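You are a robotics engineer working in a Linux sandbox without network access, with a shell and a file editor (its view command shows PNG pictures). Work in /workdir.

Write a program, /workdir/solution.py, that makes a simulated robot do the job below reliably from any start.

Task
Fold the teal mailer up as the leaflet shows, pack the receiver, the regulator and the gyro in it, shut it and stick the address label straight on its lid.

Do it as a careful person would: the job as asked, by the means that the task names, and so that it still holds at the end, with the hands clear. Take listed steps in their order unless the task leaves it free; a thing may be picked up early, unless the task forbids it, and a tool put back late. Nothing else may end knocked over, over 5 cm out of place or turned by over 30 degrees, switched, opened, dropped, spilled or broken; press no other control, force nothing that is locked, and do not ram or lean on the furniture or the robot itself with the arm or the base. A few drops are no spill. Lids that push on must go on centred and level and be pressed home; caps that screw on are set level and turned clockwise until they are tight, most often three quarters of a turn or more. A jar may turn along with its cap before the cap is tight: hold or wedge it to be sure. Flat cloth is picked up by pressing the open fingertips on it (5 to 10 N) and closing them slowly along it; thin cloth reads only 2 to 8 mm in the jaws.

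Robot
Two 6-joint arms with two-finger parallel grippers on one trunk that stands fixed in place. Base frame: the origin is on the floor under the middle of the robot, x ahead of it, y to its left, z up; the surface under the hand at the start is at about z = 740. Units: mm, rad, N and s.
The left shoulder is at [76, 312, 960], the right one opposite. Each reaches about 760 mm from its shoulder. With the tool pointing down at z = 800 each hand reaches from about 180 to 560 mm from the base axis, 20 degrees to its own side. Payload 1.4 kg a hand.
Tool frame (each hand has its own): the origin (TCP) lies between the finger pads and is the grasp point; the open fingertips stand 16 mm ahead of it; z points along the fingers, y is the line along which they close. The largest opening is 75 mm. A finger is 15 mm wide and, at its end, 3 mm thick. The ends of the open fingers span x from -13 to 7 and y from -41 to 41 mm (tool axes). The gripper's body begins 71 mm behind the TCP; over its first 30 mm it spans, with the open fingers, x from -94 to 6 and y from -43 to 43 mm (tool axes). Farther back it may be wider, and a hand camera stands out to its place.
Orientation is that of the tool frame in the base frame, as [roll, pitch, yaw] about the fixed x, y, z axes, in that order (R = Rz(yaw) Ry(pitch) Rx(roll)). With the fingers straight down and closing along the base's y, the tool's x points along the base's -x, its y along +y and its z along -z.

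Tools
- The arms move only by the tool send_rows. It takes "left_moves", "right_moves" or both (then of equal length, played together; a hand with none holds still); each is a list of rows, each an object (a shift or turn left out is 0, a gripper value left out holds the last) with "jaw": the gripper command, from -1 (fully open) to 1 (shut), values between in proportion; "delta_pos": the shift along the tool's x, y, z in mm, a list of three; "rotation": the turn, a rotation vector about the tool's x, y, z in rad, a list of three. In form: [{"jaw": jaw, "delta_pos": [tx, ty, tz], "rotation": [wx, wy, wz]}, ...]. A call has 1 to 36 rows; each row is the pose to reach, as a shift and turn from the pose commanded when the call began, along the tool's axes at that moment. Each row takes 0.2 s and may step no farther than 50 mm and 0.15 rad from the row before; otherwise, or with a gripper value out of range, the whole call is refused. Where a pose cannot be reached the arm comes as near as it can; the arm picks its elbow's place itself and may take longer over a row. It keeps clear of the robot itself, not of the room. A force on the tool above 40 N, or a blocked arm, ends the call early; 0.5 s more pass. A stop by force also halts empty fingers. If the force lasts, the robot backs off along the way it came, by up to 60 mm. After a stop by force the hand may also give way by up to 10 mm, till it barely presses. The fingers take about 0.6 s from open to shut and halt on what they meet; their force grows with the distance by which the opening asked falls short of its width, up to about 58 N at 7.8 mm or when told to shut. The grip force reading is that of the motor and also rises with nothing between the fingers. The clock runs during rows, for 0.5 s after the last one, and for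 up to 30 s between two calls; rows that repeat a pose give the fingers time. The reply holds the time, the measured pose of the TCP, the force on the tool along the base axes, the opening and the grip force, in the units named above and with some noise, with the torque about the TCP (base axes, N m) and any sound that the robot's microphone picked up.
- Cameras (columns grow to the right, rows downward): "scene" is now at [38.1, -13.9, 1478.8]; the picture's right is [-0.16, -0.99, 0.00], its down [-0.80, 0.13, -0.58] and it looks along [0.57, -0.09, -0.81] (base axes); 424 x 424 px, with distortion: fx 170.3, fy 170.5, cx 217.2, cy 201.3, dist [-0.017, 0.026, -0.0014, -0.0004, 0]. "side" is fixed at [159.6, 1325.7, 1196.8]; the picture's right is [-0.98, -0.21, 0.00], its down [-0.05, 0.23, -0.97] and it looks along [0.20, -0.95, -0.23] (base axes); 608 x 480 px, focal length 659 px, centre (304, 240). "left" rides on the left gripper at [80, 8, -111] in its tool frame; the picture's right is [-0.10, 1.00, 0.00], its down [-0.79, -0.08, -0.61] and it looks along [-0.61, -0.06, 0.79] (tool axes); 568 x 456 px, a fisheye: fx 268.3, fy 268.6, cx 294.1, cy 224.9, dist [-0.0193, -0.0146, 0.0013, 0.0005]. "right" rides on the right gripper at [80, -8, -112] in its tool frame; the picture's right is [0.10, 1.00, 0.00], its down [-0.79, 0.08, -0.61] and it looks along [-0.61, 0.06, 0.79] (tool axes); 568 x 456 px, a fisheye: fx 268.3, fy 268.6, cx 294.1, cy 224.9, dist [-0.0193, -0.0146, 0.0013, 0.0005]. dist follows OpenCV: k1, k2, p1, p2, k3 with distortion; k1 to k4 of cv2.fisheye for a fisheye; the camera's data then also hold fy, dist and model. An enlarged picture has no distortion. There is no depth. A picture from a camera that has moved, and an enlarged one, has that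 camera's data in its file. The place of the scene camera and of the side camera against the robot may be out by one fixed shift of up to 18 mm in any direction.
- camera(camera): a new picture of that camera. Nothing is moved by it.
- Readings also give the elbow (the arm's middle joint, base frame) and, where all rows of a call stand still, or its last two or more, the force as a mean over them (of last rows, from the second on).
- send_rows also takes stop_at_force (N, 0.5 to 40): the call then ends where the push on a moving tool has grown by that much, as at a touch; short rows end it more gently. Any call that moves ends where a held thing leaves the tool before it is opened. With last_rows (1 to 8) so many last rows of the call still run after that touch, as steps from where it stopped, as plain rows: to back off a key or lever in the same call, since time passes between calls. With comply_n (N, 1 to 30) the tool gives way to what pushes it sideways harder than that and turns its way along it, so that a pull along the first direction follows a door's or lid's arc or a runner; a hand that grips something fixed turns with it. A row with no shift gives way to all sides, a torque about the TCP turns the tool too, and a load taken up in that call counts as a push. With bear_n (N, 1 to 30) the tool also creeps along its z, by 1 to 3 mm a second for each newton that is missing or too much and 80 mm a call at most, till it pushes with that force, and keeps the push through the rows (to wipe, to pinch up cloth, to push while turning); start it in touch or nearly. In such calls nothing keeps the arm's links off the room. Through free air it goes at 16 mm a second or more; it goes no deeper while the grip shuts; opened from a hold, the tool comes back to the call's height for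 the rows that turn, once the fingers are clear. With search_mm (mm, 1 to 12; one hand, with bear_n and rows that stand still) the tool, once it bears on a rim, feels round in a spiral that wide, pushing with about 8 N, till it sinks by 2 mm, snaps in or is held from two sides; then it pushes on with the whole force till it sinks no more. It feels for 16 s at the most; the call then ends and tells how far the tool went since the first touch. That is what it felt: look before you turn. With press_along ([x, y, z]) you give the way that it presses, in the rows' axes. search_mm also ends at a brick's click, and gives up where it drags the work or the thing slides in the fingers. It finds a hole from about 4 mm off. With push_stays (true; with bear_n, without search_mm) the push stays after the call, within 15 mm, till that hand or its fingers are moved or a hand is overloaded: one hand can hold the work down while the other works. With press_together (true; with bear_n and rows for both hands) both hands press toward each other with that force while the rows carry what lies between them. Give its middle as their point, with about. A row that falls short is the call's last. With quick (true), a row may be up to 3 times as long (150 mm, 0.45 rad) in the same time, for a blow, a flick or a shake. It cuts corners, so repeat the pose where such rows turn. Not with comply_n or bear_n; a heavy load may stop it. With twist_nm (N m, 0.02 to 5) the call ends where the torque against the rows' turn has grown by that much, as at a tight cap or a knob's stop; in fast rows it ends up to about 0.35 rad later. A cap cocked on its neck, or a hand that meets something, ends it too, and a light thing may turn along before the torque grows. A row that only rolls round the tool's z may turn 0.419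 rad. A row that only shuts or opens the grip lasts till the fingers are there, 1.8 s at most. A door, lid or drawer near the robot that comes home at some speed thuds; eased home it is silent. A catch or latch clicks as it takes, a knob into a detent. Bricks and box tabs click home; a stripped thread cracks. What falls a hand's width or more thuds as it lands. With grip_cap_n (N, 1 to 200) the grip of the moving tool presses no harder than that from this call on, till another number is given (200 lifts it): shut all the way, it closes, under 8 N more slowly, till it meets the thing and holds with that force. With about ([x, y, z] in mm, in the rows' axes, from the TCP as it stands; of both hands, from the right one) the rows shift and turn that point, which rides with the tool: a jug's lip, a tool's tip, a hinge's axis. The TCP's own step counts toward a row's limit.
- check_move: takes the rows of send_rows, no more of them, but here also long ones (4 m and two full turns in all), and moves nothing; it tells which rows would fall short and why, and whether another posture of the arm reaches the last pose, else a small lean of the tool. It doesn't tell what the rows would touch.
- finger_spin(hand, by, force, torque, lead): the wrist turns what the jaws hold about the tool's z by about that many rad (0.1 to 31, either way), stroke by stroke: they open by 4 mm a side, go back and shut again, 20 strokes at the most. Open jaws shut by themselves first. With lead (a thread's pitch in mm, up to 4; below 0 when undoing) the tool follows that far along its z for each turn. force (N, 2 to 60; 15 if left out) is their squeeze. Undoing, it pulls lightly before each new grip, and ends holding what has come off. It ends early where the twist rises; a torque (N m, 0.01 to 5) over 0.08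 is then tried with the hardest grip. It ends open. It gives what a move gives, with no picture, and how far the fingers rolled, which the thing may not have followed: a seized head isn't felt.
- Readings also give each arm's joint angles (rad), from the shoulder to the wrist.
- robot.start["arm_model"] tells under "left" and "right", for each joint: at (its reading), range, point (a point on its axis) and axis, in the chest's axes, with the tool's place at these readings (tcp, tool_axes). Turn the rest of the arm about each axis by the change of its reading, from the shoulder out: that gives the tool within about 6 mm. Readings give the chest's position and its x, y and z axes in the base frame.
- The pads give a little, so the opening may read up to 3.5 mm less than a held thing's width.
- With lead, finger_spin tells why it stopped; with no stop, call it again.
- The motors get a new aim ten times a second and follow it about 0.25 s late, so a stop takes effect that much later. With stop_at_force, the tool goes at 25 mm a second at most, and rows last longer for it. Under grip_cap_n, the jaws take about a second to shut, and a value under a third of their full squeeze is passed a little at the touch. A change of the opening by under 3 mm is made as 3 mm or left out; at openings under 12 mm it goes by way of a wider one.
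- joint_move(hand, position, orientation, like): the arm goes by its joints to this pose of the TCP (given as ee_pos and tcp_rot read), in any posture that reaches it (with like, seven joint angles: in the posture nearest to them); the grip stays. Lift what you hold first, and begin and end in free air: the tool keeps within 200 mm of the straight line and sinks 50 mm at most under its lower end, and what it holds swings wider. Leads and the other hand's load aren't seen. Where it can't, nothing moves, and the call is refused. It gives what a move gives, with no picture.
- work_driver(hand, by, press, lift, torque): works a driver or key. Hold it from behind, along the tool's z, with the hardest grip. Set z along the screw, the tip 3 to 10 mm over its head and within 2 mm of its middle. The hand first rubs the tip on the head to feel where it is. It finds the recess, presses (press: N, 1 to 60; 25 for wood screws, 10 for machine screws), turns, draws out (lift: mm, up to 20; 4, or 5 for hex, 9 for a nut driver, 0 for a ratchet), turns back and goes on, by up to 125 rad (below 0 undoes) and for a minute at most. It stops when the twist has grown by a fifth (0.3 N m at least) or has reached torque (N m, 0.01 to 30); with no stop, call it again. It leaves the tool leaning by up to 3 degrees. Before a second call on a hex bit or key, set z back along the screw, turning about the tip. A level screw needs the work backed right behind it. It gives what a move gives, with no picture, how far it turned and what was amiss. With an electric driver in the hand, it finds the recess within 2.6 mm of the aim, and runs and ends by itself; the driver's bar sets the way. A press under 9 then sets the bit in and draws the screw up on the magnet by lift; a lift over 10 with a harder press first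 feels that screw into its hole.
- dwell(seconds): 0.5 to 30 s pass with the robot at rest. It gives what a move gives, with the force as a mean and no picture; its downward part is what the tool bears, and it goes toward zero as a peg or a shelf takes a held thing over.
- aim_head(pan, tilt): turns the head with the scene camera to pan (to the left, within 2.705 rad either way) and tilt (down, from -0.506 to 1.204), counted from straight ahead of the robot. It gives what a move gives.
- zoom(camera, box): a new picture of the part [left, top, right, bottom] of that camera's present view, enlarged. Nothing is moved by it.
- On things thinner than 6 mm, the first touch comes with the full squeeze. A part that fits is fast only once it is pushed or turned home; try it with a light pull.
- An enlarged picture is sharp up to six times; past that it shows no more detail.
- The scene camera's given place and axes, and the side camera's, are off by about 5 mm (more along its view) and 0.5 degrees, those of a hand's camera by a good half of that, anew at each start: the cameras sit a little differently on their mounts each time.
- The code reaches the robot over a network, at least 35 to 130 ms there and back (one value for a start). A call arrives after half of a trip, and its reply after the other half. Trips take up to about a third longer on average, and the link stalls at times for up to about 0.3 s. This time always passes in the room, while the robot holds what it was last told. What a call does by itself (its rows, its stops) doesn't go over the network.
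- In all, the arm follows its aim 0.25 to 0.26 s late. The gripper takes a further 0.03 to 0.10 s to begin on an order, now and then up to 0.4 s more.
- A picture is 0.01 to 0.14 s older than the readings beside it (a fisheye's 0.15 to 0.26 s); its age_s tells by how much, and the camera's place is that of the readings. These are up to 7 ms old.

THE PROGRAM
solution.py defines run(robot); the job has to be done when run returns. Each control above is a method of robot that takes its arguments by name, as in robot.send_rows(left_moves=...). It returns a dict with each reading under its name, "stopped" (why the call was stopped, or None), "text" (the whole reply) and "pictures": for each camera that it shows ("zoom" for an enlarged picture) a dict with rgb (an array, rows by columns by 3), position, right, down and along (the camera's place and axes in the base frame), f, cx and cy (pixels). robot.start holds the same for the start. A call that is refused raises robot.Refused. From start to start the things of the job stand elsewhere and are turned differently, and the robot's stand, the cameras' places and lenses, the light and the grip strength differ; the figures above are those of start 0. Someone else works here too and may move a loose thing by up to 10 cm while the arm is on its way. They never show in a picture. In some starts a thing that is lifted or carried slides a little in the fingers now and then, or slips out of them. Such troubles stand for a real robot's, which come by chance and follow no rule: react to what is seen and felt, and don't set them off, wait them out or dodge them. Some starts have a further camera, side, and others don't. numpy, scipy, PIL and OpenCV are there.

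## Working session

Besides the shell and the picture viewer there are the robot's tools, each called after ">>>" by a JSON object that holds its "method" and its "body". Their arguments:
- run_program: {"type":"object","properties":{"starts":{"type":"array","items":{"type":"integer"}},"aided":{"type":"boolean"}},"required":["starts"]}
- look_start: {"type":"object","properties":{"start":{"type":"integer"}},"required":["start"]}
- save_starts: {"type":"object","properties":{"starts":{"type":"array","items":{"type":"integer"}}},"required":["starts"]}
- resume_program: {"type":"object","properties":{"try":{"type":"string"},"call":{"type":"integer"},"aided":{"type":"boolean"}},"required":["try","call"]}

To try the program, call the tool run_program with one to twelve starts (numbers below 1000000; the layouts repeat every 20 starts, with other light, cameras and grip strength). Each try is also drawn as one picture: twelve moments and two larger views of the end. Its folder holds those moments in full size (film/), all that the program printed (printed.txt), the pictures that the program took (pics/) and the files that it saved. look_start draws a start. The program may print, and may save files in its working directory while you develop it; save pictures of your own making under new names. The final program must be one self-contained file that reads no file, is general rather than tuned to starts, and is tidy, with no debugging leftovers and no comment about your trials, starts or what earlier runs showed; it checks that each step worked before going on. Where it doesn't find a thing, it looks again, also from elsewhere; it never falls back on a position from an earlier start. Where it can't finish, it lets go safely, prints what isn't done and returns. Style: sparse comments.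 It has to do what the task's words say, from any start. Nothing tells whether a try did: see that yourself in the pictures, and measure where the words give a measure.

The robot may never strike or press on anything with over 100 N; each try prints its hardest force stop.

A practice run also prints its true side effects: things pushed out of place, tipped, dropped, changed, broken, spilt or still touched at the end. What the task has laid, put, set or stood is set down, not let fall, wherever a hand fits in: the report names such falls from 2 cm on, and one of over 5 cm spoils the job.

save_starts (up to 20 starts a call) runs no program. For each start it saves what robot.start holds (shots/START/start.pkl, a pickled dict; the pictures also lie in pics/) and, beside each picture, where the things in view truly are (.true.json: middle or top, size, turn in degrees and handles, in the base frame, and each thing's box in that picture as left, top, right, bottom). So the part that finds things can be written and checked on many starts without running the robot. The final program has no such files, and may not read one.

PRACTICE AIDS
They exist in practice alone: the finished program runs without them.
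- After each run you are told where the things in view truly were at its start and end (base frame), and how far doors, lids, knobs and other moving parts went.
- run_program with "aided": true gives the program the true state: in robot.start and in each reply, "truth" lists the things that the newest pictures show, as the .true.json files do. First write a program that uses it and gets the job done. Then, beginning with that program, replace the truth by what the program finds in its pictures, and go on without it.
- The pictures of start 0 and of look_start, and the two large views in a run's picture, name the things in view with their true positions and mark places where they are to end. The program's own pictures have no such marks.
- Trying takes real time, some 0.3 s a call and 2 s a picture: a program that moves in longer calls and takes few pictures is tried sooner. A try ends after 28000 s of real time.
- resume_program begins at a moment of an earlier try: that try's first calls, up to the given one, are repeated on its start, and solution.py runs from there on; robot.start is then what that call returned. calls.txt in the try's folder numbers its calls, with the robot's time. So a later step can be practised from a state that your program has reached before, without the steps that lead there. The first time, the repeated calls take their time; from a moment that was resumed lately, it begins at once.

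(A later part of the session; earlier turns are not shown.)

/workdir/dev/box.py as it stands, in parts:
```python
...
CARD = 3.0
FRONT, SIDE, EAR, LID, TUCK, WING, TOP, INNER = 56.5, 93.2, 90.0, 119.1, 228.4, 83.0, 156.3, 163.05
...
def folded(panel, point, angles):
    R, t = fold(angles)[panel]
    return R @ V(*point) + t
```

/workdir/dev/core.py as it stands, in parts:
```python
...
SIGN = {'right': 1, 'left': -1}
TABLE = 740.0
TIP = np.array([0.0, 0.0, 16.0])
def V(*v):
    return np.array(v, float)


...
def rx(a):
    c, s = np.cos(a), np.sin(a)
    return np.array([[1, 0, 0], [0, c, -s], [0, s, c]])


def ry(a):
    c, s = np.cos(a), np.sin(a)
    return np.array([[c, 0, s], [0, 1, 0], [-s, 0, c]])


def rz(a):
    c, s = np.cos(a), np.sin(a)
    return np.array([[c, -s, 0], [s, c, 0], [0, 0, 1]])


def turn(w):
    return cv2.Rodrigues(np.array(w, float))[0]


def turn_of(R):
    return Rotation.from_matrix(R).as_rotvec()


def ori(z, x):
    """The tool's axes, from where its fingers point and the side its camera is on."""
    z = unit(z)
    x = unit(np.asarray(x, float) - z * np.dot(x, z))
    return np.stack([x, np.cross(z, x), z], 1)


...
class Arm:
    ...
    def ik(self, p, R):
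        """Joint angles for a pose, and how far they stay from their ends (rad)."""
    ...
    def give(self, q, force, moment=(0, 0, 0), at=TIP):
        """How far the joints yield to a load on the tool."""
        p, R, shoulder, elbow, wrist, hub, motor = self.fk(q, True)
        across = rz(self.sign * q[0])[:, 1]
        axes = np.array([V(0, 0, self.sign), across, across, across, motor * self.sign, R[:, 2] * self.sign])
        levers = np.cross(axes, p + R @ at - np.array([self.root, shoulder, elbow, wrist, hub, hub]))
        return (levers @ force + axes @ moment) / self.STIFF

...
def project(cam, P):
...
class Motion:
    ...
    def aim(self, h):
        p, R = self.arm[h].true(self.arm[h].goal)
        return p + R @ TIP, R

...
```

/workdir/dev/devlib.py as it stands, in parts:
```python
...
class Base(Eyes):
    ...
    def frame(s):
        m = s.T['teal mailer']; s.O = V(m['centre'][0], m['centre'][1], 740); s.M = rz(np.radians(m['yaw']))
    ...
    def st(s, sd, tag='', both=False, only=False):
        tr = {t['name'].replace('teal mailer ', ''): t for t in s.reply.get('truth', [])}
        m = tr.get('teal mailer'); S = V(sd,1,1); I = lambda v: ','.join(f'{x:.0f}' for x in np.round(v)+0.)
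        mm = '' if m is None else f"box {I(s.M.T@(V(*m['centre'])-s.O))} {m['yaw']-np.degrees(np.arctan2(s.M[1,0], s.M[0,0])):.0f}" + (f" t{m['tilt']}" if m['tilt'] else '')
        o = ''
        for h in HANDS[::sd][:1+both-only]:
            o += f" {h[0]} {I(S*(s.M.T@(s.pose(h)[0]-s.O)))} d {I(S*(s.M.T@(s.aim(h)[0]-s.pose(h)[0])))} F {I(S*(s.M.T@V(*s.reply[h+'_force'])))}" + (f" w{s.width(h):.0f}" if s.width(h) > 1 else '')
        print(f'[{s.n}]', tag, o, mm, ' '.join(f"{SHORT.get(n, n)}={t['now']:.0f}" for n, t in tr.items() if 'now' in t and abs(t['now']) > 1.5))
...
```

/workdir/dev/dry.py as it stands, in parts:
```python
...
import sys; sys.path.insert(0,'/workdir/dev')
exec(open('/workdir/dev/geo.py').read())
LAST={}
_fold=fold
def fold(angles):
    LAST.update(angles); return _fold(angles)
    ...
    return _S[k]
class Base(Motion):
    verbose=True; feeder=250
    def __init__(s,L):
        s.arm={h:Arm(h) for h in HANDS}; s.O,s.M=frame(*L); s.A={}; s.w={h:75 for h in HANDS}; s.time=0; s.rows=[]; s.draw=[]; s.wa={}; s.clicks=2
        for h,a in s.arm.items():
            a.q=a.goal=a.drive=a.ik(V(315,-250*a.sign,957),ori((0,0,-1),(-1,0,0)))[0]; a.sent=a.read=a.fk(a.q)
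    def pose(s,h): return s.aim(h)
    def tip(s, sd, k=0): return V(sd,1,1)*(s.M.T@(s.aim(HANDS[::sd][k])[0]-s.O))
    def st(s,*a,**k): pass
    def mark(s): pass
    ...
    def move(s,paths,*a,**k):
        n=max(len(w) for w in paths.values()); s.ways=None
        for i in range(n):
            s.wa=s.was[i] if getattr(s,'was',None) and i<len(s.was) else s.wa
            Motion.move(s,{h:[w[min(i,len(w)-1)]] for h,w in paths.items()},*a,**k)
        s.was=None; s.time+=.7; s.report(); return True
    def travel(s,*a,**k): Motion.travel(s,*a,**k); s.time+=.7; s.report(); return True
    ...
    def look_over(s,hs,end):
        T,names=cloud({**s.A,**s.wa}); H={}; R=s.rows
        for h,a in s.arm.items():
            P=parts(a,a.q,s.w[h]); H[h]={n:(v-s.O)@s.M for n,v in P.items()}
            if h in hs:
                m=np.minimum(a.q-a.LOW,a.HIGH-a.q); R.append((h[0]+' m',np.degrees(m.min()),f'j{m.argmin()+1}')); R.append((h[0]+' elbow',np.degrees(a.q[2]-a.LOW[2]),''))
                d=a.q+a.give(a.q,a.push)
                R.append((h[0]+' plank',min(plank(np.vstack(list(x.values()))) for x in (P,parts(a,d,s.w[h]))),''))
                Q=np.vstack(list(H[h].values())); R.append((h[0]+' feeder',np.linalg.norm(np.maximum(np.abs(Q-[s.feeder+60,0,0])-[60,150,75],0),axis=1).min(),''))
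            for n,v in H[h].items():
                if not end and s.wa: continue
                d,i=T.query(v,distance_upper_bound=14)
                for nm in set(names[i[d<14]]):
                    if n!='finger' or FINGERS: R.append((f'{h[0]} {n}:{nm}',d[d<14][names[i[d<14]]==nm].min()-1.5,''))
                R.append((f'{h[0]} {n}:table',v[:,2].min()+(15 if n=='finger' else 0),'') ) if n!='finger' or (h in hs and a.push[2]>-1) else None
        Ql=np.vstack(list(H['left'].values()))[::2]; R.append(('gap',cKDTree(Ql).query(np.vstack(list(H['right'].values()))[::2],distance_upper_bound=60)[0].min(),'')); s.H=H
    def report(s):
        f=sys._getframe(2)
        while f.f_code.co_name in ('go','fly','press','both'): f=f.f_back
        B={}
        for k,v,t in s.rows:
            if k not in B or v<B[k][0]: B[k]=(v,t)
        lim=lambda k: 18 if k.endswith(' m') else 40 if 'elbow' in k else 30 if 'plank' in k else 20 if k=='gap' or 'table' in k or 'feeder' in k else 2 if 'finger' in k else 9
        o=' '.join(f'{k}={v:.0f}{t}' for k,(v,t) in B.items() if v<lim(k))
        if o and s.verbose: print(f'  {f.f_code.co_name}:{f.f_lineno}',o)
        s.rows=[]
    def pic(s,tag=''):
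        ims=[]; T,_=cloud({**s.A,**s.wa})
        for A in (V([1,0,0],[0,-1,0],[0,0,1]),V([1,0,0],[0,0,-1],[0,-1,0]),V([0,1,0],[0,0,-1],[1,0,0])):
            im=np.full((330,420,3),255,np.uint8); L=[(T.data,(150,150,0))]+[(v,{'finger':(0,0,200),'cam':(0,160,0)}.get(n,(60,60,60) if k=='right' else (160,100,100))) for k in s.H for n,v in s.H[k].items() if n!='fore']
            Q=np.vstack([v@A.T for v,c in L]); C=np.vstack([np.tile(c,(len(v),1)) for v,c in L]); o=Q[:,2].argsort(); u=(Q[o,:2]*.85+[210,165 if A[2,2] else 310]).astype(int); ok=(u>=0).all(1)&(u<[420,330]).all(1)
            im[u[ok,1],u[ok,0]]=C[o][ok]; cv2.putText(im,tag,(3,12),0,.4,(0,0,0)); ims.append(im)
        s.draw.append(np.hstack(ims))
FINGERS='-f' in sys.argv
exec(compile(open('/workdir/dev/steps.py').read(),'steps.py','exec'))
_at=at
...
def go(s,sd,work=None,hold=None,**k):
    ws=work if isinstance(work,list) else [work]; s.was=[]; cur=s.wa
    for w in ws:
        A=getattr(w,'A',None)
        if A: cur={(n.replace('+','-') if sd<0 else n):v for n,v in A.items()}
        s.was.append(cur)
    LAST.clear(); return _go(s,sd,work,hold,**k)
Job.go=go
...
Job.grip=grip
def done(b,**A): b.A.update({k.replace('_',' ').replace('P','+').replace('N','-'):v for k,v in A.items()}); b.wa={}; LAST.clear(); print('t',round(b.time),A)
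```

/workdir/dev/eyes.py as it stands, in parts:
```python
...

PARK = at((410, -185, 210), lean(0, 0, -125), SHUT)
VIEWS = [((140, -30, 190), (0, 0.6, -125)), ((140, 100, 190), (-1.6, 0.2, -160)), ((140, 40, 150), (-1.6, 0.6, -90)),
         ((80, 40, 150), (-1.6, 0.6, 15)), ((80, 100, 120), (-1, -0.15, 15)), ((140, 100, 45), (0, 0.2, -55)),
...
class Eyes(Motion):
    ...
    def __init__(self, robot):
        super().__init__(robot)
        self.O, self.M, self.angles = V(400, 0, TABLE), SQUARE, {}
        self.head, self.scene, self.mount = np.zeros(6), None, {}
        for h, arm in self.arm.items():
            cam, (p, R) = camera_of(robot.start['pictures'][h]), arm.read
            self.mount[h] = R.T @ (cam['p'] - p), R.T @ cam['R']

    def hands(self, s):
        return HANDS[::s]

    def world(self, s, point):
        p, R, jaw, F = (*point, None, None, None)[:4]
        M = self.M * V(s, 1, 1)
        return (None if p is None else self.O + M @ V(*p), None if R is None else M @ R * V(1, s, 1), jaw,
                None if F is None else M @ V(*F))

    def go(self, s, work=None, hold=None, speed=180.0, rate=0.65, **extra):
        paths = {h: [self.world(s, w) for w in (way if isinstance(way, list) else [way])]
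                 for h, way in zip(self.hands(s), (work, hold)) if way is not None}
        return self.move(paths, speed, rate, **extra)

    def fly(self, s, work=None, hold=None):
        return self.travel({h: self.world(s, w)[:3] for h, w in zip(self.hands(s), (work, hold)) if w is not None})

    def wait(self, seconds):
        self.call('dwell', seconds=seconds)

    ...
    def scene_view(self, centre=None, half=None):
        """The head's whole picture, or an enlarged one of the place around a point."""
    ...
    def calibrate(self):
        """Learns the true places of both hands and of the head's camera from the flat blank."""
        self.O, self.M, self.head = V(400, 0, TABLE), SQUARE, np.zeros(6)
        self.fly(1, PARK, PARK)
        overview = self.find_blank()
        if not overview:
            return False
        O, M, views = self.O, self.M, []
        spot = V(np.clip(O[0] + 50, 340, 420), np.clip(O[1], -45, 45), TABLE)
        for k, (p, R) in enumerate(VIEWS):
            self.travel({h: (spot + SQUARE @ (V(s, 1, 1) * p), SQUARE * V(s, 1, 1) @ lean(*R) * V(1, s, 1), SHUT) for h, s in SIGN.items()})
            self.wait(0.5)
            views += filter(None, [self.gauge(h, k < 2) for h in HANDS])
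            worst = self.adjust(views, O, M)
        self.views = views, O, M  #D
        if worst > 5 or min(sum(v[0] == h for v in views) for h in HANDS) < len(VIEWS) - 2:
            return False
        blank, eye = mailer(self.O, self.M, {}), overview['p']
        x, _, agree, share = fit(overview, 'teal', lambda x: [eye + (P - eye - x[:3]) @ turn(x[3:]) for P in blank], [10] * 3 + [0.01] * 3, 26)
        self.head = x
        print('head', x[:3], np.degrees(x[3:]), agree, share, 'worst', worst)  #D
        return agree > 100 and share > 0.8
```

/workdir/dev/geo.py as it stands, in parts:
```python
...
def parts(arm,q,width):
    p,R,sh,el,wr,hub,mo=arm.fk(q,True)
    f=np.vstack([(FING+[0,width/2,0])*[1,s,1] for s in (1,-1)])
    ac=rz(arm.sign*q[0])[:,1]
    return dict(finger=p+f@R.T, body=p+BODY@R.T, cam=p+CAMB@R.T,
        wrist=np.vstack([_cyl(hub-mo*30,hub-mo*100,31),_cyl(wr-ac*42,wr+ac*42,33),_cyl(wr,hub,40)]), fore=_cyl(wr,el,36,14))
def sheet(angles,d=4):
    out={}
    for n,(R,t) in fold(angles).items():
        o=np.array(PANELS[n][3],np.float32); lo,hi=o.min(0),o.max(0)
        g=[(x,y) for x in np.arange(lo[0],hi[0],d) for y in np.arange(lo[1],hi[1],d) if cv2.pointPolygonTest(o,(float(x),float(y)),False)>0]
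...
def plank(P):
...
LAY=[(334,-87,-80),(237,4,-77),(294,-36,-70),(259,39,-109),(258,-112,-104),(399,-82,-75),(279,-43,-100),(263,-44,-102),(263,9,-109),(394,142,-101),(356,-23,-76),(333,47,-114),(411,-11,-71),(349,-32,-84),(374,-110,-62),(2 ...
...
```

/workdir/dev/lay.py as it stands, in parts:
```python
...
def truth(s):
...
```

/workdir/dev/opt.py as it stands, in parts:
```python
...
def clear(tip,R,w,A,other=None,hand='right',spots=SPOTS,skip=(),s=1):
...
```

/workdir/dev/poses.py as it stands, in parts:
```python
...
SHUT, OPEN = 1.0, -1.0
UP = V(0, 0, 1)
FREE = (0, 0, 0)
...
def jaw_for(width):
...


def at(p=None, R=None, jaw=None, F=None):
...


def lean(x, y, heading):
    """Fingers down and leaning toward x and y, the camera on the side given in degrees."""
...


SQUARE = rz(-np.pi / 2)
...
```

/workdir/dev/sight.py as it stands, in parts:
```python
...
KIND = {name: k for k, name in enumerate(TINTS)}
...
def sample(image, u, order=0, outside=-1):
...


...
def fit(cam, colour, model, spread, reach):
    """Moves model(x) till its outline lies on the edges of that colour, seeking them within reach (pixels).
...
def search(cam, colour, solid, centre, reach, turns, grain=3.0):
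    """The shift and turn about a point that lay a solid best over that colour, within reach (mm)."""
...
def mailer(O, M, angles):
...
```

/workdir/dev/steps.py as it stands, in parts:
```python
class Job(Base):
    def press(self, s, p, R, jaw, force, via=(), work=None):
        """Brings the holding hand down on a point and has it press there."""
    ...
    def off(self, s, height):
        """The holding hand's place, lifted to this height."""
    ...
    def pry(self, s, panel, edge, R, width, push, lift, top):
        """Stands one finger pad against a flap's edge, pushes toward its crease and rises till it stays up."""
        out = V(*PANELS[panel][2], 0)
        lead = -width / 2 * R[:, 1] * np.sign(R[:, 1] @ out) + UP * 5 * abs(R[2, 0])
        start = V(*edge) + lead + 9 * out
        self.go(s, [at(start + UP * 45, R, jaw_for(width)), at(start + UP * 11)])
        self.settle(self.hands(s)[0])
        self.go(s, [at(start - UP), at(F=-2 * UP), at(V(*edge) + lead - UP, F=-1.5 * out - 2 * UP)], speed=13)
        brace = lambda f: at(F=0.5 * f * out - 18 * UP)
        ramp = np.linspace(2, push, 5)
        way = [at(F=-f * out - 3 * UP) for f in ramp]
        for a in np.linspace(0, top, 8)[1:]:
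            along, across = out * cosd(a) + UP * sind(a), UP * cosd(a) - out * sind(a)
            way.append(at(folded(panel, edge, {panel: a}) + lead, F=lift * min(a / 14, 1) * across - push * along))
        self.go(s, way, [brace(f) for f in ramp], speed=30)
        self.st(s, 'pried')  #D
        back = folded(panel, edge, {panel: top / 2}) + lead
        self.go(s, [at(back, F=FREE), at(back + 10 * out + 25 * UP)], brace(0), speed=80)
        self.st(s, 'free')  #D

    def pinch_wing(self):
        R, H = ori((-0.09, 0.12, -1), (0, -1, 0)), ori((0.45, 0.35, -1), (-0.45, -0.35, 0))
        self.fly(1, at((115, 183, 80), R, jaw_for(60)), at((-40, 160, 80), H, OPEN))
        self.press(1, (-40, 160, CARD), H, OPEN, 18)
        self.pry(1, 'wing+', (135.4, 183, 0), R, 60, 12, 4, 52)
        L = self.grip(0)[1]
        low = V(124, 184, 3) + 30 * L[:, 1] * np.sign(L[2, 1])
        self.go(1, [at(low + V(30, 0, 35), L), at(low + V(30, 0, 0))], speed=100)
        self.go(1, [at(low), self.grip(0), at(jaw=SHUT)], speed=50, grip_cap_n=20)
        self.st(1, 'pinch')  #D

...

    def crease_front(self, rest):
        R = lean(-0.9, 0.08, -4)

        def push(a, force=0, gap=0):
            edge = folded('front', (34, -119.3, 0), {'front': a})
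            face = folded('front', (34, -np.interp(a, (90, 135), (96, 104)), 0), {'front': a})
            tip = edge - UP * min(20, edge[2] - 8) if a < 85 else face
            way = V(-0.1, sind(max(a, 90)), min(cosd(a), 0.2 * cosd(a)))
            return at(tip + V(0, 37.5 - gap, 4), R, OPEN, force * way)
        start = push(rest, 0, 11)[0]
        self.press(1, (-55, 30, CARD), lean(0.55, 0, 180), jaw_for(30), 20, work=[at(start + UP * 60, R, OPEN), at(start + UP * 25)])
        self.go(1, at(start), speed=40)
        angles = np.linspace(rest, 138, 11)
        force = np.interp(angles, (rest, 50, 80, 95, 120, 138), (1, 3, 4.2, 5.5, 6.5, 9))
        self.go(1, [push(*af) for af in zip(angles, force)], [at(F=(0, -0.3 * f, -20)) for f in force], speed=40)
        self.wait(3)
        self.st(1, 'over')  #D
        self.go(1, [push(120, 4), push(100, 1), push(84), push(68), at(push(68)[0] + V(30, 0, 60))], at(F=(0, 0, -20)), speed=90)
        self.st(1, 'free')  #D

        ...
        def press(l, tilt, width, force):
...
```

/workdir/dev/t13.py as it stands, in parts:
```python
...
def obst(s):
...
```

```bash
cd /workdir; for r in 074 075 077; do echo "== $r"; f=$(ls runs/${r}_*/*.py 2>/dev/null | head -1); [ -n "$f" ] && sed -n '/^def run/,$p' $f; done; cat runs/077_start18/printed.txt | head -40
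```

```text
== 074
def run(robot):
    b = Job(robot)
    def lab(tag):
        print(tag, [{k: v for k, v in t.items() if k != 'box'} for t in b.reply.get('truth', []) if 'label' in t['name']])
    b.lk('scene', (0,0,70), 150); b.frame(); box = b.O, b.M
    b.go(1, at((120,-40,200), lean(-.3,.3,-90)))
    b.cam('scene'); l = b.T['address label']; b.O, b.M = V(*l['centre']), rz(np.radians(l['yaw']))
    b.lk('scene', (0,20,-20), 110); lab('start')
    phi, t = 30, 35
    R = ori((-sind(phi)*cosd(t), cosd(phi)*cosd(t), -sind(t)), (-cosd(phi), -sind(phi), 0)); h = unit(R[:,2]*V(1,1,0)); p = V(15,-21,0)
    b.fly(1, at(p-35*h+UP*70, R, jaw_for(44)))
    b.go(1, at(p-35*h)); b.settle('right'); b.go(1, at()); b.st(1,'pre'); b.cam('right')
    b.go(1, at(p), speed=40); b.st(1,'in'); b.cam('right'); b.mark()
    b.go(1, [at(jaw=SHUT), at(), at()]); b.st(1,'shut'); b.cam('right'); lab('shut'); b.mark()
    for d in ((0,-8,10),(0,-20,30),(0,-35,60)):
        b.go(1, at(p+V(*d)), speed=25); b.st(1,d); b.cam('right'); lab(d)
    b.O, b.M = box
    b.go(1, at((30,-30,150), ori((-sind(45)*cosd(t), cosd(45)*cosd(t), -sind(t)), (-1,-1,0))))
    b.cam('right'); b.lk('scene', (0,0,100), 130); lab('over')
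    b.save()
== 075
def run(robot):
    b = Job(robot)
    def lab(tag):
        b.lk('scene', (0,0,70), 110); b.st(1, tag, True)
        for t in b.reply.get('truth', []) + b.log[-1][2].get('truth', []):
            if t['name'] == 'address label': r = t
        print('   label', b.M.T@(V(*r['centre'])-b.O), r['yaw']-np.degrees(np.arctan2(b.M[1,0], b.M[0,0])), r['tilt'], r['foot_top_z'])
    phi = 30; G = ori((-sind(phi), cosd(phi), 0), (-cosd(phi), -sind(phi), 0))
    def lay(a, flat, up=0):
        s = 57 - flat; r = np.radians(a) * (flat > 0) + 1e-3
        dy, dz = (s*np.sin(r)/r, s*(1-np.cos(r))/r) if flat else (57*cosd(a), 57*sind(a))
        return at((25, 33 - flat - dy, 64 + dz + up), rx(-np.radians(a)) @ G)
    H = lean(0.6, -0.1, 180)
    b.go(1, lay(35, 0, 25), at((-90, 30, 140), H, SHUT)); b.settle('right'); b.go(1, lay(35, 0, 15)); lab('over'); b.cam('left')
    b.go(1, [lay(35, 0), lay(33, 8), lay(32, 20)], speed=15); lab('laid'); b.cam('left'); b.cam('right'); b.mark()
    b.go(1, hold=[at((-12, 22, 85)), at((-12, 22, 76))]); b.go(1, hold=[at((-12, 22, 65)), at(F=-8*UP)], speed=15); lab('pinned'); b.mark()
    b.go(1, [at(b.tip(1)+V(0,0,3), jaw=jaw_for(12)), at(), at()]); lab('open'); b.cam('right')
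    for d in (V(6,-12,0), V(6,-12,3), V(10,-20,20)):
        b.go(1, at(b.tip(1)+d), speed=20); lab(d); b.cam('right')
    b.save()
== 077
def run(robot):
    b = Job(robot)
    b.lk('scene', (0,0,100), 150); b.frame(); b.cam('scene')
    def tr(n):
        t = b.T[n]; print('   ', n, b.M.T@(V(*t['centre'])-b.O), t['yaw']-np.degrees(np.arctan2(b.M[1,0], b.M[0,0])), t['tilt'], t['foot_top_z'])
    b.go(1, at((230,-40,170), lean(-.3,.2,-60)))
    for n, x, f, cap in (('receiver', 0, -4, 8), ('gyro', 48, 31, 15), ('regulator', -48, 31, 15)):
        t = b.T[n]; c = V(*t['centre'][:2], 748); w = t['size'][1]
        R = rz(np.radians(t['yaw'])) @ ry(-np.radians(f)) @ ori((0,0,-1),(-1,0,0))
        b.move({'left': [(c + UP*90, R, jaw_for(w+26)), (c + UP*30,)]}); b.settle('left'); b.cam('left')
        b.move({'left': [(c + UP*8,), (c,)]}, speed=40)
        b.move({'left': [at(jaw=SHUT), at(), at(), at(), at()]}, grip_cap_n=cap); b.st(-1, 'grip'); b.cam('left'); tr(n)
        P = lean(x/370, 0.5 if f < 15 else 0.6, -90); y = -6 if f < 15 else -1
        b.move({'left': [(c + UP*100,)]})
        b.go(1, hold=[at((-190,-30,110), P), at((x,-12,100))]); b.settle('left'); b.cam('left'); tr(n); b.lk('scene', (0,0,60), 130)
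        b.go(1, hold=[at((x,y,60)), at((x,y,26))], speed=70)
        b.go(1, hold=[at((x,y,7)), at(F=-3*UP)], speed=18); b.st(1, 'down', True, True); b.cam('left'); tr(n)
        b.go(1, hold=[at(F=FREE), at(jaw=jaw_for(w+7)), at(), at()], grip_cap_n=200)
        b.go(1, hold=[at((x,y,30)), at((x,-12,100))], speed=70); b.cam('left'); tr(n)
        b.go(1, hold=at((-190,-30,110))); b.lk('scene', (0,0,60), 130); b.st(1, 'free', True, True); b.mark()
    b.save()
[162] grip  l 352,27,5 d 0,2,3 F 0,-1,0 w34 box 0,0,1 0 Rw=-3 Rt=81 Ro=90 Ri=99 Rbe=90 Lo=90
    receiver [-350.6   28.1   12. ] 79.0 0 [744.0, 760.0]
    receiver [  0.7 -17.  106. ] 90.0 30 [825.0, 867.0]
[169] down  r 230,-40,168 d 0,0,2 F -1,0,-1 box 0,0,1 0 F=89 B=89 Ri=99 Li=86 Rfe=90 Ro=90 Lfe=90 Lo=90 Rt=81 Rbe=90
    receiver [ 0.9 -6.  19. ] 90.0 17 [743.0, 774.0]
    receiver [ 0.9 -4.  11. ] 90.0 0 [743.0, 759.0]
[175] free  r 231,-39,169 d -1,-1,1 F 0,-2,-1 box 0,0,1 0 Lt=93 Lfe=90 Lo=90 Li=86 Rw=-3 Rt=81 Rfe=90 Ro=90
MARK 175
[179] grip  l 425,39,6 d 1,2,2 F 0,-1,1 w30 box 0,0,1 0 Rw=-3 Rt=81 Rfe=90 Ro=90 Ri=99 Rbe=90
    gyro [-424.4   40.4   12. ] 89.0 0 [744.0, 760.0]
    gyro [ 47.8 -11.8 104. ] 90.0 7 [834.0, 854.0]
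[186] down  r 231,-39,169 d -1,-1,1 F -1,0,1 box 0,0,1 0 Ri=99 Ro=90 Rfe=90 Rbe=90 Rt=81 F=89 B=89 Li=86 Rw=-3
    gyro [47.   1.2 13. ] 90.0 6 [743.0, 762.0]
    gyro [47.   2.2 11. ] 90.0 0 [743.0, 759.0]
[192] free  r 231,-39,169 d -1,-1,1 F 0,-1,0 box 0,0,1 0 Lt=93 Lfe=90 Lo=90 Li=86 Rw=-3 Rt=81 Rfe=90 Ro=90
MARK 192
[196] grip  l 278,17,6 d 0,1,2 F 0,0,0 w31 box 0,0,1 0 Rw=-3 Lo=90 Li=86 Lt=93 Rt=81 Rfe=90 Ro=90
    regulator [-276.7   17.8   13. ] 86.0 0 [744.0, 762.0]
    regulator [-46.2 -10.2 104. ] 90.0 8 [833.0, 855.0]
[203] down  r 231,-39,169 d -1,-1,1 F 0,0,0 box 0,0,1 0 Li=86 Lo=90 Lt=93 F=89 B=89 Ri=99 Rfe=90 Ro=90
    regulator [-47.   -0.2  14. ] 91.0 8 [743.0, 765.0]
    regulator [-47.   -0.2  12. ] 91.0 0 [743.0, 761.0]
[209] free  r 231,-39,169 d -1,-1,1 F 0,-1,0 box 0,0,1 0 Lt=93 Lo=90 Li=86 Rw=-3 Rt=81 F=89 Rfe=90
MARK 209
MARK 209
```

```bash
cd /workdir/dev; python3 - <<'E'
import re
s=open('eyes.py').read()
s=s.replace("PARK = at((410, -185, 210), lean(0, 0, -125), SHUT)\n","")
s=s.replace("""    def wait(self, seconds):""","""    def pair(self, spot, p, R):
        \"\"\"Both hands go to mirrored poses about a spot on the table.\"\"\"
        self.travel({h: (spot + SQUARE @ (V(s, 1, 1) * p), SQUARE * V(s, 1, 1) @ R * V(1, s, 1), SHUT) for h, s in SIGN.items()})

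    def park(self):
        self.pair(V(400, 0, TABLE), (400, -170, 210), lean(0, 0, -125))

    def tip(self, s, k=0):
        \"\"\"Where the working (k = 0) or the holding hand's fingertips are meant to be.\"\"\"
        return V(s, 1, 1) * (self.M.T @ (self.aim(self.hands(s)[k])[0] - self.O))

    def felt(self, s, k=0):
        \"\"\"Where they are.\"\"\"
        return V(s, 1, 1) * (self.M.T @ (self.pose(self.hands(s)[k])[0] - self.O))

    def wait(self, seconds):""")
s=s.replace("""        self.O, self.M, self.head = V(400, 0, TABLE), SQUARE, np.zeros(6)
        self.fly(1, PARK, PARK)
""","""        self.head = np.zeros(6)
        self.park()
""")
s=s.replace("""            self.travel({h: (spot + SQUARE @ (V(s, 1, 1) * p), SQUARE * V(s, 1, 1) @ lean(*R) * V(1, s, 1), SHUT) for h, s in SIGN.items()})
            self.wait""","""            self.pair(spot, p, lean(*R))
            self.wait""")
s=s.replace("        self.views = views, O, M  #D\n","")
s=s.rstrip()+'''

    def locate(self, *creases):
        """Finds the mailer anew, with the angles of these creases. Gives how far it had moved, or None."""
        def model(x):
            return mailer(O + V(*x[:2], 0), rz(x[2]) @ M, {**self.angles, **angles(x)})

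        def angles(x):
            return {name: self.angles.get(name, 0) + a for name, a in zip(creases, x[3:])}
        O, M = self.O, self.M
        for wide in (False, True):
            if wide:
                shift, spin, _ = search(self.scene_view(O, 420), 'teal', mailer(O, M, self.angles), O, 130, range(-45, 46, 3), 4)
                O, M = O + shift, rz(spin) @ M
            cam = self.scene_view(O + M @ V(0, 70, 30), 290)
            x, _, agree, share = fit(cam, 'teal', model, (10, 10, 0.06, *[10] * len(creases)), 18)
            print('  locate', wide, x[:2], np.degrees(x[2]).round(1), {k: round(a) for k, a in angles(x).items()}, agree, round(share, 2))  #D
            if agree > 50 and share > 0.7:
                O, M = O + V(*x[:2], 0), rz(x[2]) @ M
                moved = np.linalg.norm(O - self.O) + 200 * np.linalg.norm(turn_of(M @ self.M.T))
                self.O, self.M, self.angles = O, M, {**self.angles, **angles(x)}
                return moved

    def corridor(self):
        """The bounds of the free table to the right and left of where the mailer is to be folded."""
        cam = self.scene_view(V(400, 0, TABLE), 520)
        x, y = np.meshgrid(np.arange(320, 480, 4.0), np.arange(-480, 480, 4.0))
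        kinds = sample(cam['kinds'], project(cam, np.stack([x, y, TABLE + 0 * x], -1)))
        taken = np.uint8(~np.isin(kinds, (KIND['table'], KIND['teal'])))
        y = y[cv2.morphologyEx(taken, cv2.MORPH_OPEN, np.ones((4, 4), np.uint8)).any(1), 0]
        return y[y < self.O[1] - 100].max(initial=-480), y[y > self.O[1] + 100].min(initial=480)

'''
open('eyes.py','w').write(s)

s=open('steps.py').read()
a=s.index("    def pinch_wing(self):"); b=s.index("    def crease_front(self, rest):")
s=s[:a]+'''    def pinch_wing(self, s):
        R, H = ori((-0.09, 0.12, -1), (0, -1, 0)), ori((0.45, 0.35, -1), (-0.45, -0.35, 0))
        self.fly(s, at((125, 183, 110), R, jaw_for(60)), at((-60, 150, 110), H, OPEN))
        self.press(s, (-40, 160, CARD), H, OPEN, 18)
        self.pry(s, 'wing+', (135.4, 183, 0), R, 60, 12, 4, 52)
        L = self.grip(0)[1]
        low = V(124, 184, 3) + 30 * L[:, 1] * np.sign(L[2, 1])
        self.go(s, [at(low + V(30, 0, 35), L), at(low + V(30, 0, 0))], speed=100)
        self.go(s, [at(low), self.grip(0), at(jaw=SHUT)], speed=50, grip_cap_n=20)
        self.st(s, 'pinch')  #D

    def grip(self, back, front=0, across=0, along=0):
        """The pose of the hand that pinches the wing, with the base tipped up about the front crease."""
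        B, c, a = rx(np.radians(front)), V(0, -FRONT, 0), back + front
        Q, t = fold({'back': back, 'wing+': np.interp(a, (80, 110), (55, 30))})['wing+']
        R = B @ Q @ rz(np.radians(min(a * 0.75 - 15, 54))) @ ori((-1, 0, 0), (0, -1, 0))
        return at(c + B @ (Q @ V(121, 184, CARD / 2) + t - c) + 10 * R[:, 2], R, F=rx(np.radians(a)) @ V(0, along, across))

    def lift_lid(self, s):
        self.press(s, (-55, 0, CARD), ori((0.5, 0.1, -1), (-1, 0, 0)), SHUT, 16, [self.off(s, 28)])
        self.go(s, [self.grip(a, 0, 3) for a in np.linspace(0, 86, 9)[1:]], speed=80)
        self.wait(4)
        self.st(s, 'top')  #D
        self.go(s, [self.grip(a) for a in (74, 62, 50)], speed=90)
        self.go(s, hold=[at(F=FREE), self.off(s, 30)])
        self.st(s, 'rest')  #D

    def carry(self, s, O, M):
        """Slides the blank to another place by its wing."""
        O0, M0, spin = self.O, self.M, turn_of(self.M.T @ M)
        poses = self.grip(50), (self.tip(s, 1), ori((0.5, 0.1, -1), (-1, 0, 0)))
        ways = {h: [] for h in self.hands(s)}
        for t in np.linspace(0, 1, 5)[1:]:
            self.O, self.M = O0 + (O - O0) * t, M0 @ turn(spin * t)
            for way, pose in zip(ways.values(), poses):
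                way.append(self.world(s, pose))
        self.move(ways, speed=70)
        self.st(s, 'carried')  #D

    def break_front(self, s):
        self.press(s, (40, -76, CARD), ori((0.45, 0.35, -1), (-1, 0, 0)), SHUT, 17)
        self.go(s, [self.grip(52, f, 0.5, 2.5) for f in range(10, 61, 10)], speed=80)
        self.wait(4)
        self.st(s, 'top')  #D
        self.go(s, [self.grip(58, 46, 0.7), self.grip(56, 35), at(jaw=OPEN), at()], speed=80)
        self.go(s, [at(self.tip(s) - 55 * self.grip(56, 35)[1][:, 2]), at(jaw=SHUT)], grip_cap_n=200)
        self.go(s, hold=[at(F=FREE), at((40, -74, 20))], speed=15)
        self.go(s, at((170, -40, 150), ori((-1, 0.35, -1), (1, -1, 0))), [at((30, -75, 60)), at((-170, -40, 150))])
        self.st(s, 'free')  #D

'''+s[b:]
open('steps.py','w').write(s)
s=open('devlib.py').read()
s=re.sub(r"    def tip\(s, sd.*\n","",s)
open('devlib.py','w').write(s)

s=open('dry.py').read()
s=s.replace("exec(open('/workdir/dev/geo.py').read())\n","exec(open('/workdir/dev/geo.py').read())\nfrom lay import truth\nexec(open('/workdir/dev/sight.py').read()+open('/workdir/dev/poses.py').read()+open('/workdir/dev/eyes.py').read())\n")
s=s.replace("class Base(Motion):","""def things(n):
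    T=truth(n); P=np.array([T[k]['centre'] for k in ('receiver','regulator','gyro')]); d=np.linalg.svd(P[:,:2]-P[:,:2].mean(0))[2][0]; l=T['address label']; L=rz(np.radians(l['yaw']))
    B={'tray':(V(*P.mean(0)[:2],746),rz(np.arctan2(d[1],d[0])),V(125,70,6)),'feeder':(V(*l['centre'][:2],777.5)+L@V(0,48,0),L,V(60,59,37.5)),'label':(V(*l['centre']),L,V(42,35,1)),
       'leaflet':(V(LAY[n][0]+320,LAY[n][1],740)+ry(np.radians(35))@V(0,0,150),ry(np.radians(35)),V(2,250,150))}
    for k in ('receiver','regulator','gyro','sunscreen'):
        if k in T: B[k]=(V(*T[k]['centre']),rz(np.radians(T[k]['yaw'])),V(*T[k]['size'])/2)
    return B
def apart(P,B): return np.linalg.norm(np.maximum(np.abs((P-B[0])@B[1])-B[2],0),axis=1).min()
class Base(Eyes):""")
s=s.replace("    def __init__(s,L):\n","    def __init__(s,n):\n        L=LAY[n]; s.B=things(n); s.angles={}; s.worst={}\n")
s=re.sub(r"    def tip\(s, sd.*\n","    def locate(s,*a): return 0\n",s)
s=re.sub(r"                Q=np.vstack\(list\(H\[h\].values\(\)\)\); R.append.*\n","                Q=np.vstack(list(P.values())); R+=[(h[0]+' obst '+k,apart(Q,B),'') for k,B in s.B.items()]\n",s)
s=s.replace("        Ql=np.vstack","        Q=T.data[::7]@s.M.T+s.O; R+=[('card '+k,apart(Q,B),'') for k,B in s.B.items()]\n        Ql=np.vstack")
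s=s.replace("20 if k=='gap' or 'table' in k or 'feeder' in k else 2 if 'finger' in k else 9","20 if k=='gap' or 'table' in k or 'obst' in k else 2 if 'finger' in k or 'card' in k else 9")
s=s.replace("        if o and s.verbose","""        for k,(v,t) in B.items():
            if v<lim(k)*s.slack and ':' not in k and v<s.worst.get(k,(999,))[0]: s.worst[k]=(v,t,f'{f.f_code.co_name}:{f.f_lineno}')
        if o and s.verbose""").replace("verbose=True; feeder=250","verbose=True; slack=.6")
s=s.replace("    def pic(s,tag=''):","    def sumup(s): o=' '.join(f'{k}={v:.0f}{t}@{w}' for k,(v,t,w) in s.worst.items()); s.worst={}; return o\n    def pic(s,tag=''):")
s=s.replace("LAST.clear(); print('t',round(b.time),A)","LAST.clear()")
open('dry.py','w').write(s)
E
cat > d3.py <<'E'
from dry import *
from t13 import obst
def corridor(n):
    A,B,T=obst(n); a=A[(A[:,0]>320)&(A[:,0]<480),1]; b=B[(B[:,0]>320)&(B[:,0]<480),1]
    return b.max(initial=-480),a.min(initial=480)
if __name__=='__main__':
  for n in map(int,sys.argv[1].split(',')):
    r,l=corridor(n); y=np.clip(0,r+232,l-270); print(n,LAY[n],round(r),round(l),round(y))
    for s in (1,-1):
        b=Job(n); b.verbose=False; b.park(); b.worst={}
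        b.pinch_wing(s); b.lift_lid(s); b.carry(s,V(np.clip(b.O[0]+125,370,400),y,740),SQUARE); b.break_front(s); print('  ',s,b.sumup())
E
(python3 d3.py 0,1,2,3,4,5,6,7,8,9 > /tmp/a.txt &  python3 d3.py 10,11,12,13,14,15,16,17,18,19 > /tmp/b.txt; wait); cat /tmp/a.txt /tmp/b.txt
```

```text
0 (334, -87, -80) -374 233 -37
   1 r elbow=20@pinch_wing:34
   -1 
1 (237, 4, -77) -283 297 0
   1 l plank=0@lift_lid:51
   -1 r plank=5@lift_lid:51
2 (294, -36, -70) -300 257 -13
   1 r elbow=16@pinch_wing:34 l plank=14@lift_lid:51
   -1 
3 (259, 39, -109) -266 281 0
   1 
   -1 r plank=0@lift_lid:51
4 (258, -112, -104) -405 138 -132
   1 
   -1 l m=-3j3@pinch_wing:34 l elbow=-3@pinch_wing:34 r plank=0@lift_lid:51
5 (399, -82, -75) -392 225 -45
   1 r m=-3j3@pinch_wing:34 r elbow=-3@pinch_wing:34
   -1 l m=-3j3@pinch_wing:34 l elbow=-3@pinch_wing:34
6 (279, -43, -100) -296 231 -39
   1 
   -1 
7 (263, -44, -102) -304 201 -69
   1 
   -1 r plank=5@lift_lid:51
8 (263, 9, -109) -349 209 -61
   1 
   -1 r plank=0@lift_lid:51
9 (394, 142, -101) -238 480 0
   1 r m=-3j3@pinch_wing:34 r elbow=-3@pinch_wing:34
   -1 l m=-3j3@pinch_wing:34 l elbow=-3@pinch_wing:34 r elbow=14@pinch_wing:35
10 (356, -23, -76) -394 292 0
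   1 r m=-3j3@pinch_wing:34 r elbow=-3@pinch_wing:34
   -1 
11 (333, 47, -114) -263 353 0
   1 
   -1 l m=-3j3@pinch_wing:34 l elbow=-3@pinch_wing:34
12 (411, -11, -71) -281 480 0
   1 r m=-3j3@pinch_wing:34 r elbow=-3@pinch_wing:34
   -1 r m=-3j3@pinch_wing:34 r elbow=-3@pinch_wing:34 l elbow=17@pry:26
13 (349, -32, -84) -295 308 0
   1 r m=-3j3@pinch_wing:34 r elbow=-3@pinch_wing:34
   -1 
14 (374, -110, -62) -361 195 -75
   1 r m=-3j3@pinch_wing:34 r elbow=-3@pinch_wing:34
   -1 
15 (257, -3, -98) -282 341 0
   1 
   -1 r plank=7@lift_lid:51
16 (277, -100, -113) -389 175 -95
   1 
   -1 l m=-3j3@pinch_wing:34 l elbow=-3@pinch_wing:34 r plank=0@lift_lid:51
17 (348, -40, -73) -394 152 -118
   1 r m=-3j3@pinch_wing:34 r elbow=-3@pinch_wing:34
   -1 l obst tray=0@pry:19 l obst regulator=11@pinch_wing:39
18 (311, -14, -72) -275 241 -29
   1 r m=-3j3@pinch_wing:34 r elbow=-3@pinch_wing:34
   -1 
19 (281, 49, -76) -260 250 -20
   1 r m=3j3@pinch_wing:34 r elbow=3@pinch_wing:34 l plank=17@lift_lid:51
   -1 l obst tray=5@pinch_wing:39
```

```bash
cd /workdir/dev; python3 - <<'E'
s=open('steps.py').read()
s=s.replace("self.fly(s, at((125, 183, 110), R, jaw_for(60)), at((-60, 150, 110), H, OPEN))","self.fly(s, at((115, 140, 70), R, jaw_for(60)), at((-55, 120, 70), H, OPEN))")
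s=s.replace("at(start + UP * 45, R, jaw_for(width))","at(start + UP * 36, R, jaw_for(width))")
s=s.replace("ori((0.5, 0.1, -1), (-1, 0, 0))","lean(0.5, 0.1, 155)")
open('steps.py','w').write(s)
E
sed -i 's/b.verbose=False; b.park()/b.verbose=False; b.slack=1; b.park()/' d3.py
(python3 d3.py 0,1,2,3,4,5,6,7,8,9 > /tmp/a.txt &  python3 d3.py 10,11,12,13,14,15,16,17,18,19 > /tmp/b.txt; wait); cat /tmp/a.txt /tmp/b.txt
```

```text
0 (334, -87, -80) -374 233 -37
   1 r elbow=31@pry:26 gap=18@break_front:73
   -1 l elbow=27@pry:26 r m=17j6@lift_lid:51 gap=18@break_front:73
1 (237, 4, -77) -283 297 0
   1 l plank=0@lift_lid:51 gap=18@break_front:73
   -1 r plank=0@lift_lid:51 gap=19@break_front:73
2 (294, -36, -70) -300 257 -13
   1 r elbow=28@pry:26 l plank=10@lift_lid:51 gap=19@break_front:73
   -1 r m=18j6@lift_lid:51 r plank=28@lift_lid:51 gap=18@break_front:73
3 (259, 39, -109) -266 281 0
   1 l plank=0@lift_lid:51 gap=19@break_front:73
   -1 r plank=0@lift_lid:51 gap=17@break_front:73
4 (258, -112, -104) -405 138 -132
   1 l plank=0@lift_lid:51 r m=17j3@lift_lid:52 gap=16@break_front:73
   -1 l m=-3j3@pry:17 l elbow=-3@pry:17 r m=10j3@lift_lid:51 r plank=0@lift_lid:51 gap=17@break_front:73
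5 (399, -82, -75) -392 225 -45
   1 r m=-3j3@pinch_wing:34 r elbow=-3@pinch_wing:34 gap=18@break_front:73
   -1 l m=-3j3@pry:17 l elbow=-3@pry:17 r m=6j6@lift_lid:51 gap=18@break_front:73
6 (279, -43, -100) -296 231 -39
   1 r obst feeder=17@pinch_wing:39 l plank=5@lift_lid:51 gap=18@break_front:73
   -1 l elbow=29@pry:26 r plank=0@lift_lid:51 gap=18@break_front:73
7 (263, -44, -102) -304 201 -69
   1 r obst feeder=15@pinch_wing:39 l plank=0@lift_lid:51 gap=17@break_front:73
   -1 l elbow=34@pry:26 r plank=0@lift_lid:51 gap=17@break_front:73
8 (263, 9, -109) -349 209 -61
   1 l plank=0@lift_lid:51 gap=17@break_front:73
   -1 l elbow=40@pry:26 r plank=0@lift_lid:51 gap=18@break_front:73
9 (394, 142, -101) -238 480 0
   1 r m=-3j3@pinch_wing:34 r elbow=-3@pinch_wing:34 l m=0j6@lift_lid:51 gap=18@break_front:73
   -1 l m=-3j3@pry:17 l elbow=-3@pry:17 r m=14j3@pinch_wing:35 r elbow=14@pinch_wing:35 gap=15@pry:26 l obst tray=12@pinch_wing:39
10 (356, -23, -76) -394 292 0
   1 r m=-3j3@pry:17 r elbow=-3@pry:17 gap=18@break_front:73
   -1 l obst tray=14@pinch_wing:39 gap=17@break_front:73
11 (333, 47, -114) -263 353 0
   1 r obst feeder=16@pinch_wing:39 l m=6j6@lift_lid:51 gap=18@break_front:73
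   -1 l m=-3j3@pry:17 l elbow=-3@pry:17 gap=16@pry:26
12 (411, -11, -71) -281 480 0
   1 r m=-3j3@pinch_wing:34 r elbow=-3@pinch_wing:34 gap=18@break_front:73
   -1 r elbow=-3@pinch_wing:35 r m=-3j3@pinch_wing:35 l elbow=17@pry:26 l m=17j3@pry:26 gap=17@break_front:73
13 (349, -32, -84) -295 308 0
   1 r elbow=8@pry:26 r m=8j3@pry:26 gap=18@break_front:73
   -1 l elbow=24@pry:26 gap=17@break_front:73
14 (374, -110, -62) -361 195 -75
   1 r m=-3j3@pinch_wing:34 r elbow=-3@pinch_wing:34 gap=15@pry:26
   -1 r m=-13j6@lift_lid:51 gap=17@break_front:73
15 (257, -3, -98) -282 341 0
   1 l plank=0@lift_lid:51 gap=19@break_front:73
   -1 r plank=0@lift_lid:51 gap=17@break_front:73
16 (277, -100, -113) -389 175 -95
   1 l elbow=40@pinch_wing:35 l plank=17@lift_lid:51 r m=17j3@lift_lid:52 gap=17@break_front:73
   -1 l m=-3j3@pinch_wing:34 l elbow=-3@pinch_wing:34 r m=13j3@lift_lid:51 r plank=0@lift_lid:51 gap=19@break_front:73
17 (348, -40, -73) -394 152 -118
   1 r m=-3j3@pry:17 r elbow=-3@pry:17 gap=17@break_front:73
   -1 l obst tray=0@pry:19 l obst regulator=11@pinch_wing:39 r m=15j6@lift_lid:51 gap=17@break_front:73
18 (311, -14, -72) -275 241 -29
   1 r m=-3j3@pry:26 r elbow=-3@pry:26 l plank=24@lift_lid:51 gap=19@break_front:73
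   -1 gap=19@break_front:73
19 (281, 49, -76) -260 250 -20
   1 r elbow=11@pry:26 r m=11j3@pry:26 l plank=0@lift_lid:51 gap=19@break_front:73
   -1 l obst tray=5@pinch_wing:39 r plank=10@lift_lid:51 gap=18@break_front:73
```

```bash
cd /workdir/dev; cat > t22.py <<'E'
from dry import *
import itertools
b=Job(18); card=[cKDTree(np.vstack([v for n,v in sheet({'back':a,'wing+':55}).items() if n.startswith(('back','lid','wing','tuck'))])) for a in (50,88)]
res=[]
for lx,ly,hd,px,py in itertools.product((.2,.35,.5),(-.1,0,.1),(165,180,195,210),(-55,-75),(0,15)):
    R=lean(lx,ly,hd); p=V(px,py,3); w=[]
    for L in ((237,4,-77),(237,4,-103),(258,-112,-104),(250,100,-90),(300,-60,-75),(330,60,-110)):
        b.O,b.M=frame(*L); a=b.arm['left']; P,Q=b.world(1,at(p,R))[:2]; q,m=a.ik(P-Q@TIP,Q); H=np.vstack(list(parts(a,q,0).values())); d=q+a.give(q,V(0,0,-16))
        pl=min(plank(H),plank(np.vstack(list(parts(a,d,0).values())))); Hm=(H-b.O)@b.M
        P,Q=b.world(1,b.grip(86))[:2]; r=b.arm['right']; G=np.vstack(list(parts(r,r.ik(P-Q@TIP,Q)[0],0).values()))
        w.append((np.degrees(m),pl,min(c.query(Hm[::3])[0].min() for c in card),cKDTree(G[::2]).query(H[::3])[0].min()))
    w=np.array(w); res.append((min(w[:,1].min(),w[:,2].min()*1.5,w[:,0].min()*1.5),(lx,ly,hd,px,py),w.T.round().astype(int).tolist()))
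for r in sorted(res)[::-1][:8]: print(r[1:])
E
time python3 t22.py
```

```text
((0.35, -0.1, 165, -55, 0), [[37, 46, 57, 29, 60, 22], [5, 9, 30, 18, 63, 103], [2, 2, 1, 2, 2, 2], [47, 72, 62, 77, 47, 87]])
((0.2, 0, 180, -55, 15), [[46, 52, 53, 34, 62, 42], [19, 30, 51, 45, 76, 117], [2, 1, 1, 1, 2, 2], [19, 48, 40, 51, 19, 60]])
((0.5, -0.1, 165, -55, 15), [[31, 44, 54, 29, 53, 17], [11, 24, 44, 30, 67, 121], [1, 2, 2, 1, 1, 2], [66, 101, 89, 101, 65, 101]])
((0.5, 0, 180, -55, 15), [[30, 42, 68, 26, 52, 35], [3, 33, 53, 38, 56, 127], [2, 2, 1, 2, 2, 2], [64, 97, 83, 104, 64, 105]])
((0.2, -0.1, 165, -75, 0), [[41, 48, 51, 31, 62, 23], [8, 13, 33, 21, 67, 105], [2, 1, 2, 1, 1, 1], [38, 68, 59, 72, 38, 81]])
((0.35, -0.1, 180, -55, 0), [[38, 49, 57, 32, 62, 38], [7, 32, 52, 41, 64, 124], [1, 2, 1, 1, 1, 2], [45, 77, 65, 82, 45, 86]])
((0.2, -0.1, 180, -75, 0), [[42, 51, 49, 34, 62, 39], [12, 35, 55, 46, 69, 125], [1, 1, 1, 2, 1, 1], [39, 73, 63, 77, 38, 79]])
((0.35, 0, 180, -55, 15), [[37, 46, 63, 30, 61, 38], [10, 31, 52, 41, 66, 122], [2, 2, 2, 1, 2, 2], [43, 72, 61, 77, 43, 87]])
real	0m30.888s
user	0m30.963s
sys	0m0.056s
```

```bash
cd /workdir/dev; sed -i 's/(237,4,-77),(237,4,-103)/(245,0,-90),(237,4,-103)/; s/(165,180,195,210),(-55,-75),(0,15)/(180,190,200),(-55,-80),(-10,0,10)/; s/(.2,.35,.5),(-.1,0,.1)/(.1,.2,.35),(0,.1)/' t22.py; python3 t22.py
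```

```text
((0.2, 0.1, 190, -55, -10), [[44, 43, 62, 26, 66, 52], [7, 11, 32, 10, 25, 95], [7, 3, 2, 3, 22, 2], [29, 34, 30, 36, 30, 68]])
((0.35, 0.1, 190, -55, 0), [[38, 39, 68, 23, 57, 49], [12, 21, 42, 15, 25, 109], [3, 2, 2, 2, 13, 2], [48, 59, 52, 61, 53, 95]])
((0.2, 0.1, 180, -55, 0), [[44, 43, 62, 26, 66, 43], [16, 4, 25, 18, 49, 88], [4, 1, 2, 2, 25, 2], [28, 34, 29, 36, 29, 68]])
((0.35, 0, 190, -80, 0), [[38, 41, 65, 26, 53, 44], [24, 40, 61, 29, 31, 134], [2, 2, 2, 1, 1, 2], [76, 96, 83, 103, 67, 114]])
((0.35, 0, 200, -80, -10), [[37, 41, 66, 25, 52, 55], [8, 34, 57, 14, 9, 139], [1, 2, 2, 2, 2, 2], [78, 98, 85, 105, 69, 116]])
((0.1, 0.1, 180, -80, 10), [[46, 45, 57, 28, 61, 41], [28, 18, 40, 30, 58, 103], [1, 2, 1, 2, 11, 2], [33, 47, 39, 48, 32, 75]])
((0.35, 0.1, 180, -80, 10), [[34, 36, 64, 21, 51, 34], [20, 17, 39, 22, 43, 109], [1, 2, 2, 2, 9, 3], [71, 87, 77, 92, 73, 117]])
((0.1, 0.1, 190, -80, 0), [[45, 45, 57, 28, 61, 51], [19, 25, 46, 22, 34, 110], [3, 2, 1, 1, 11, 2], [33, 46, 39, 48, 33, 77]])
```

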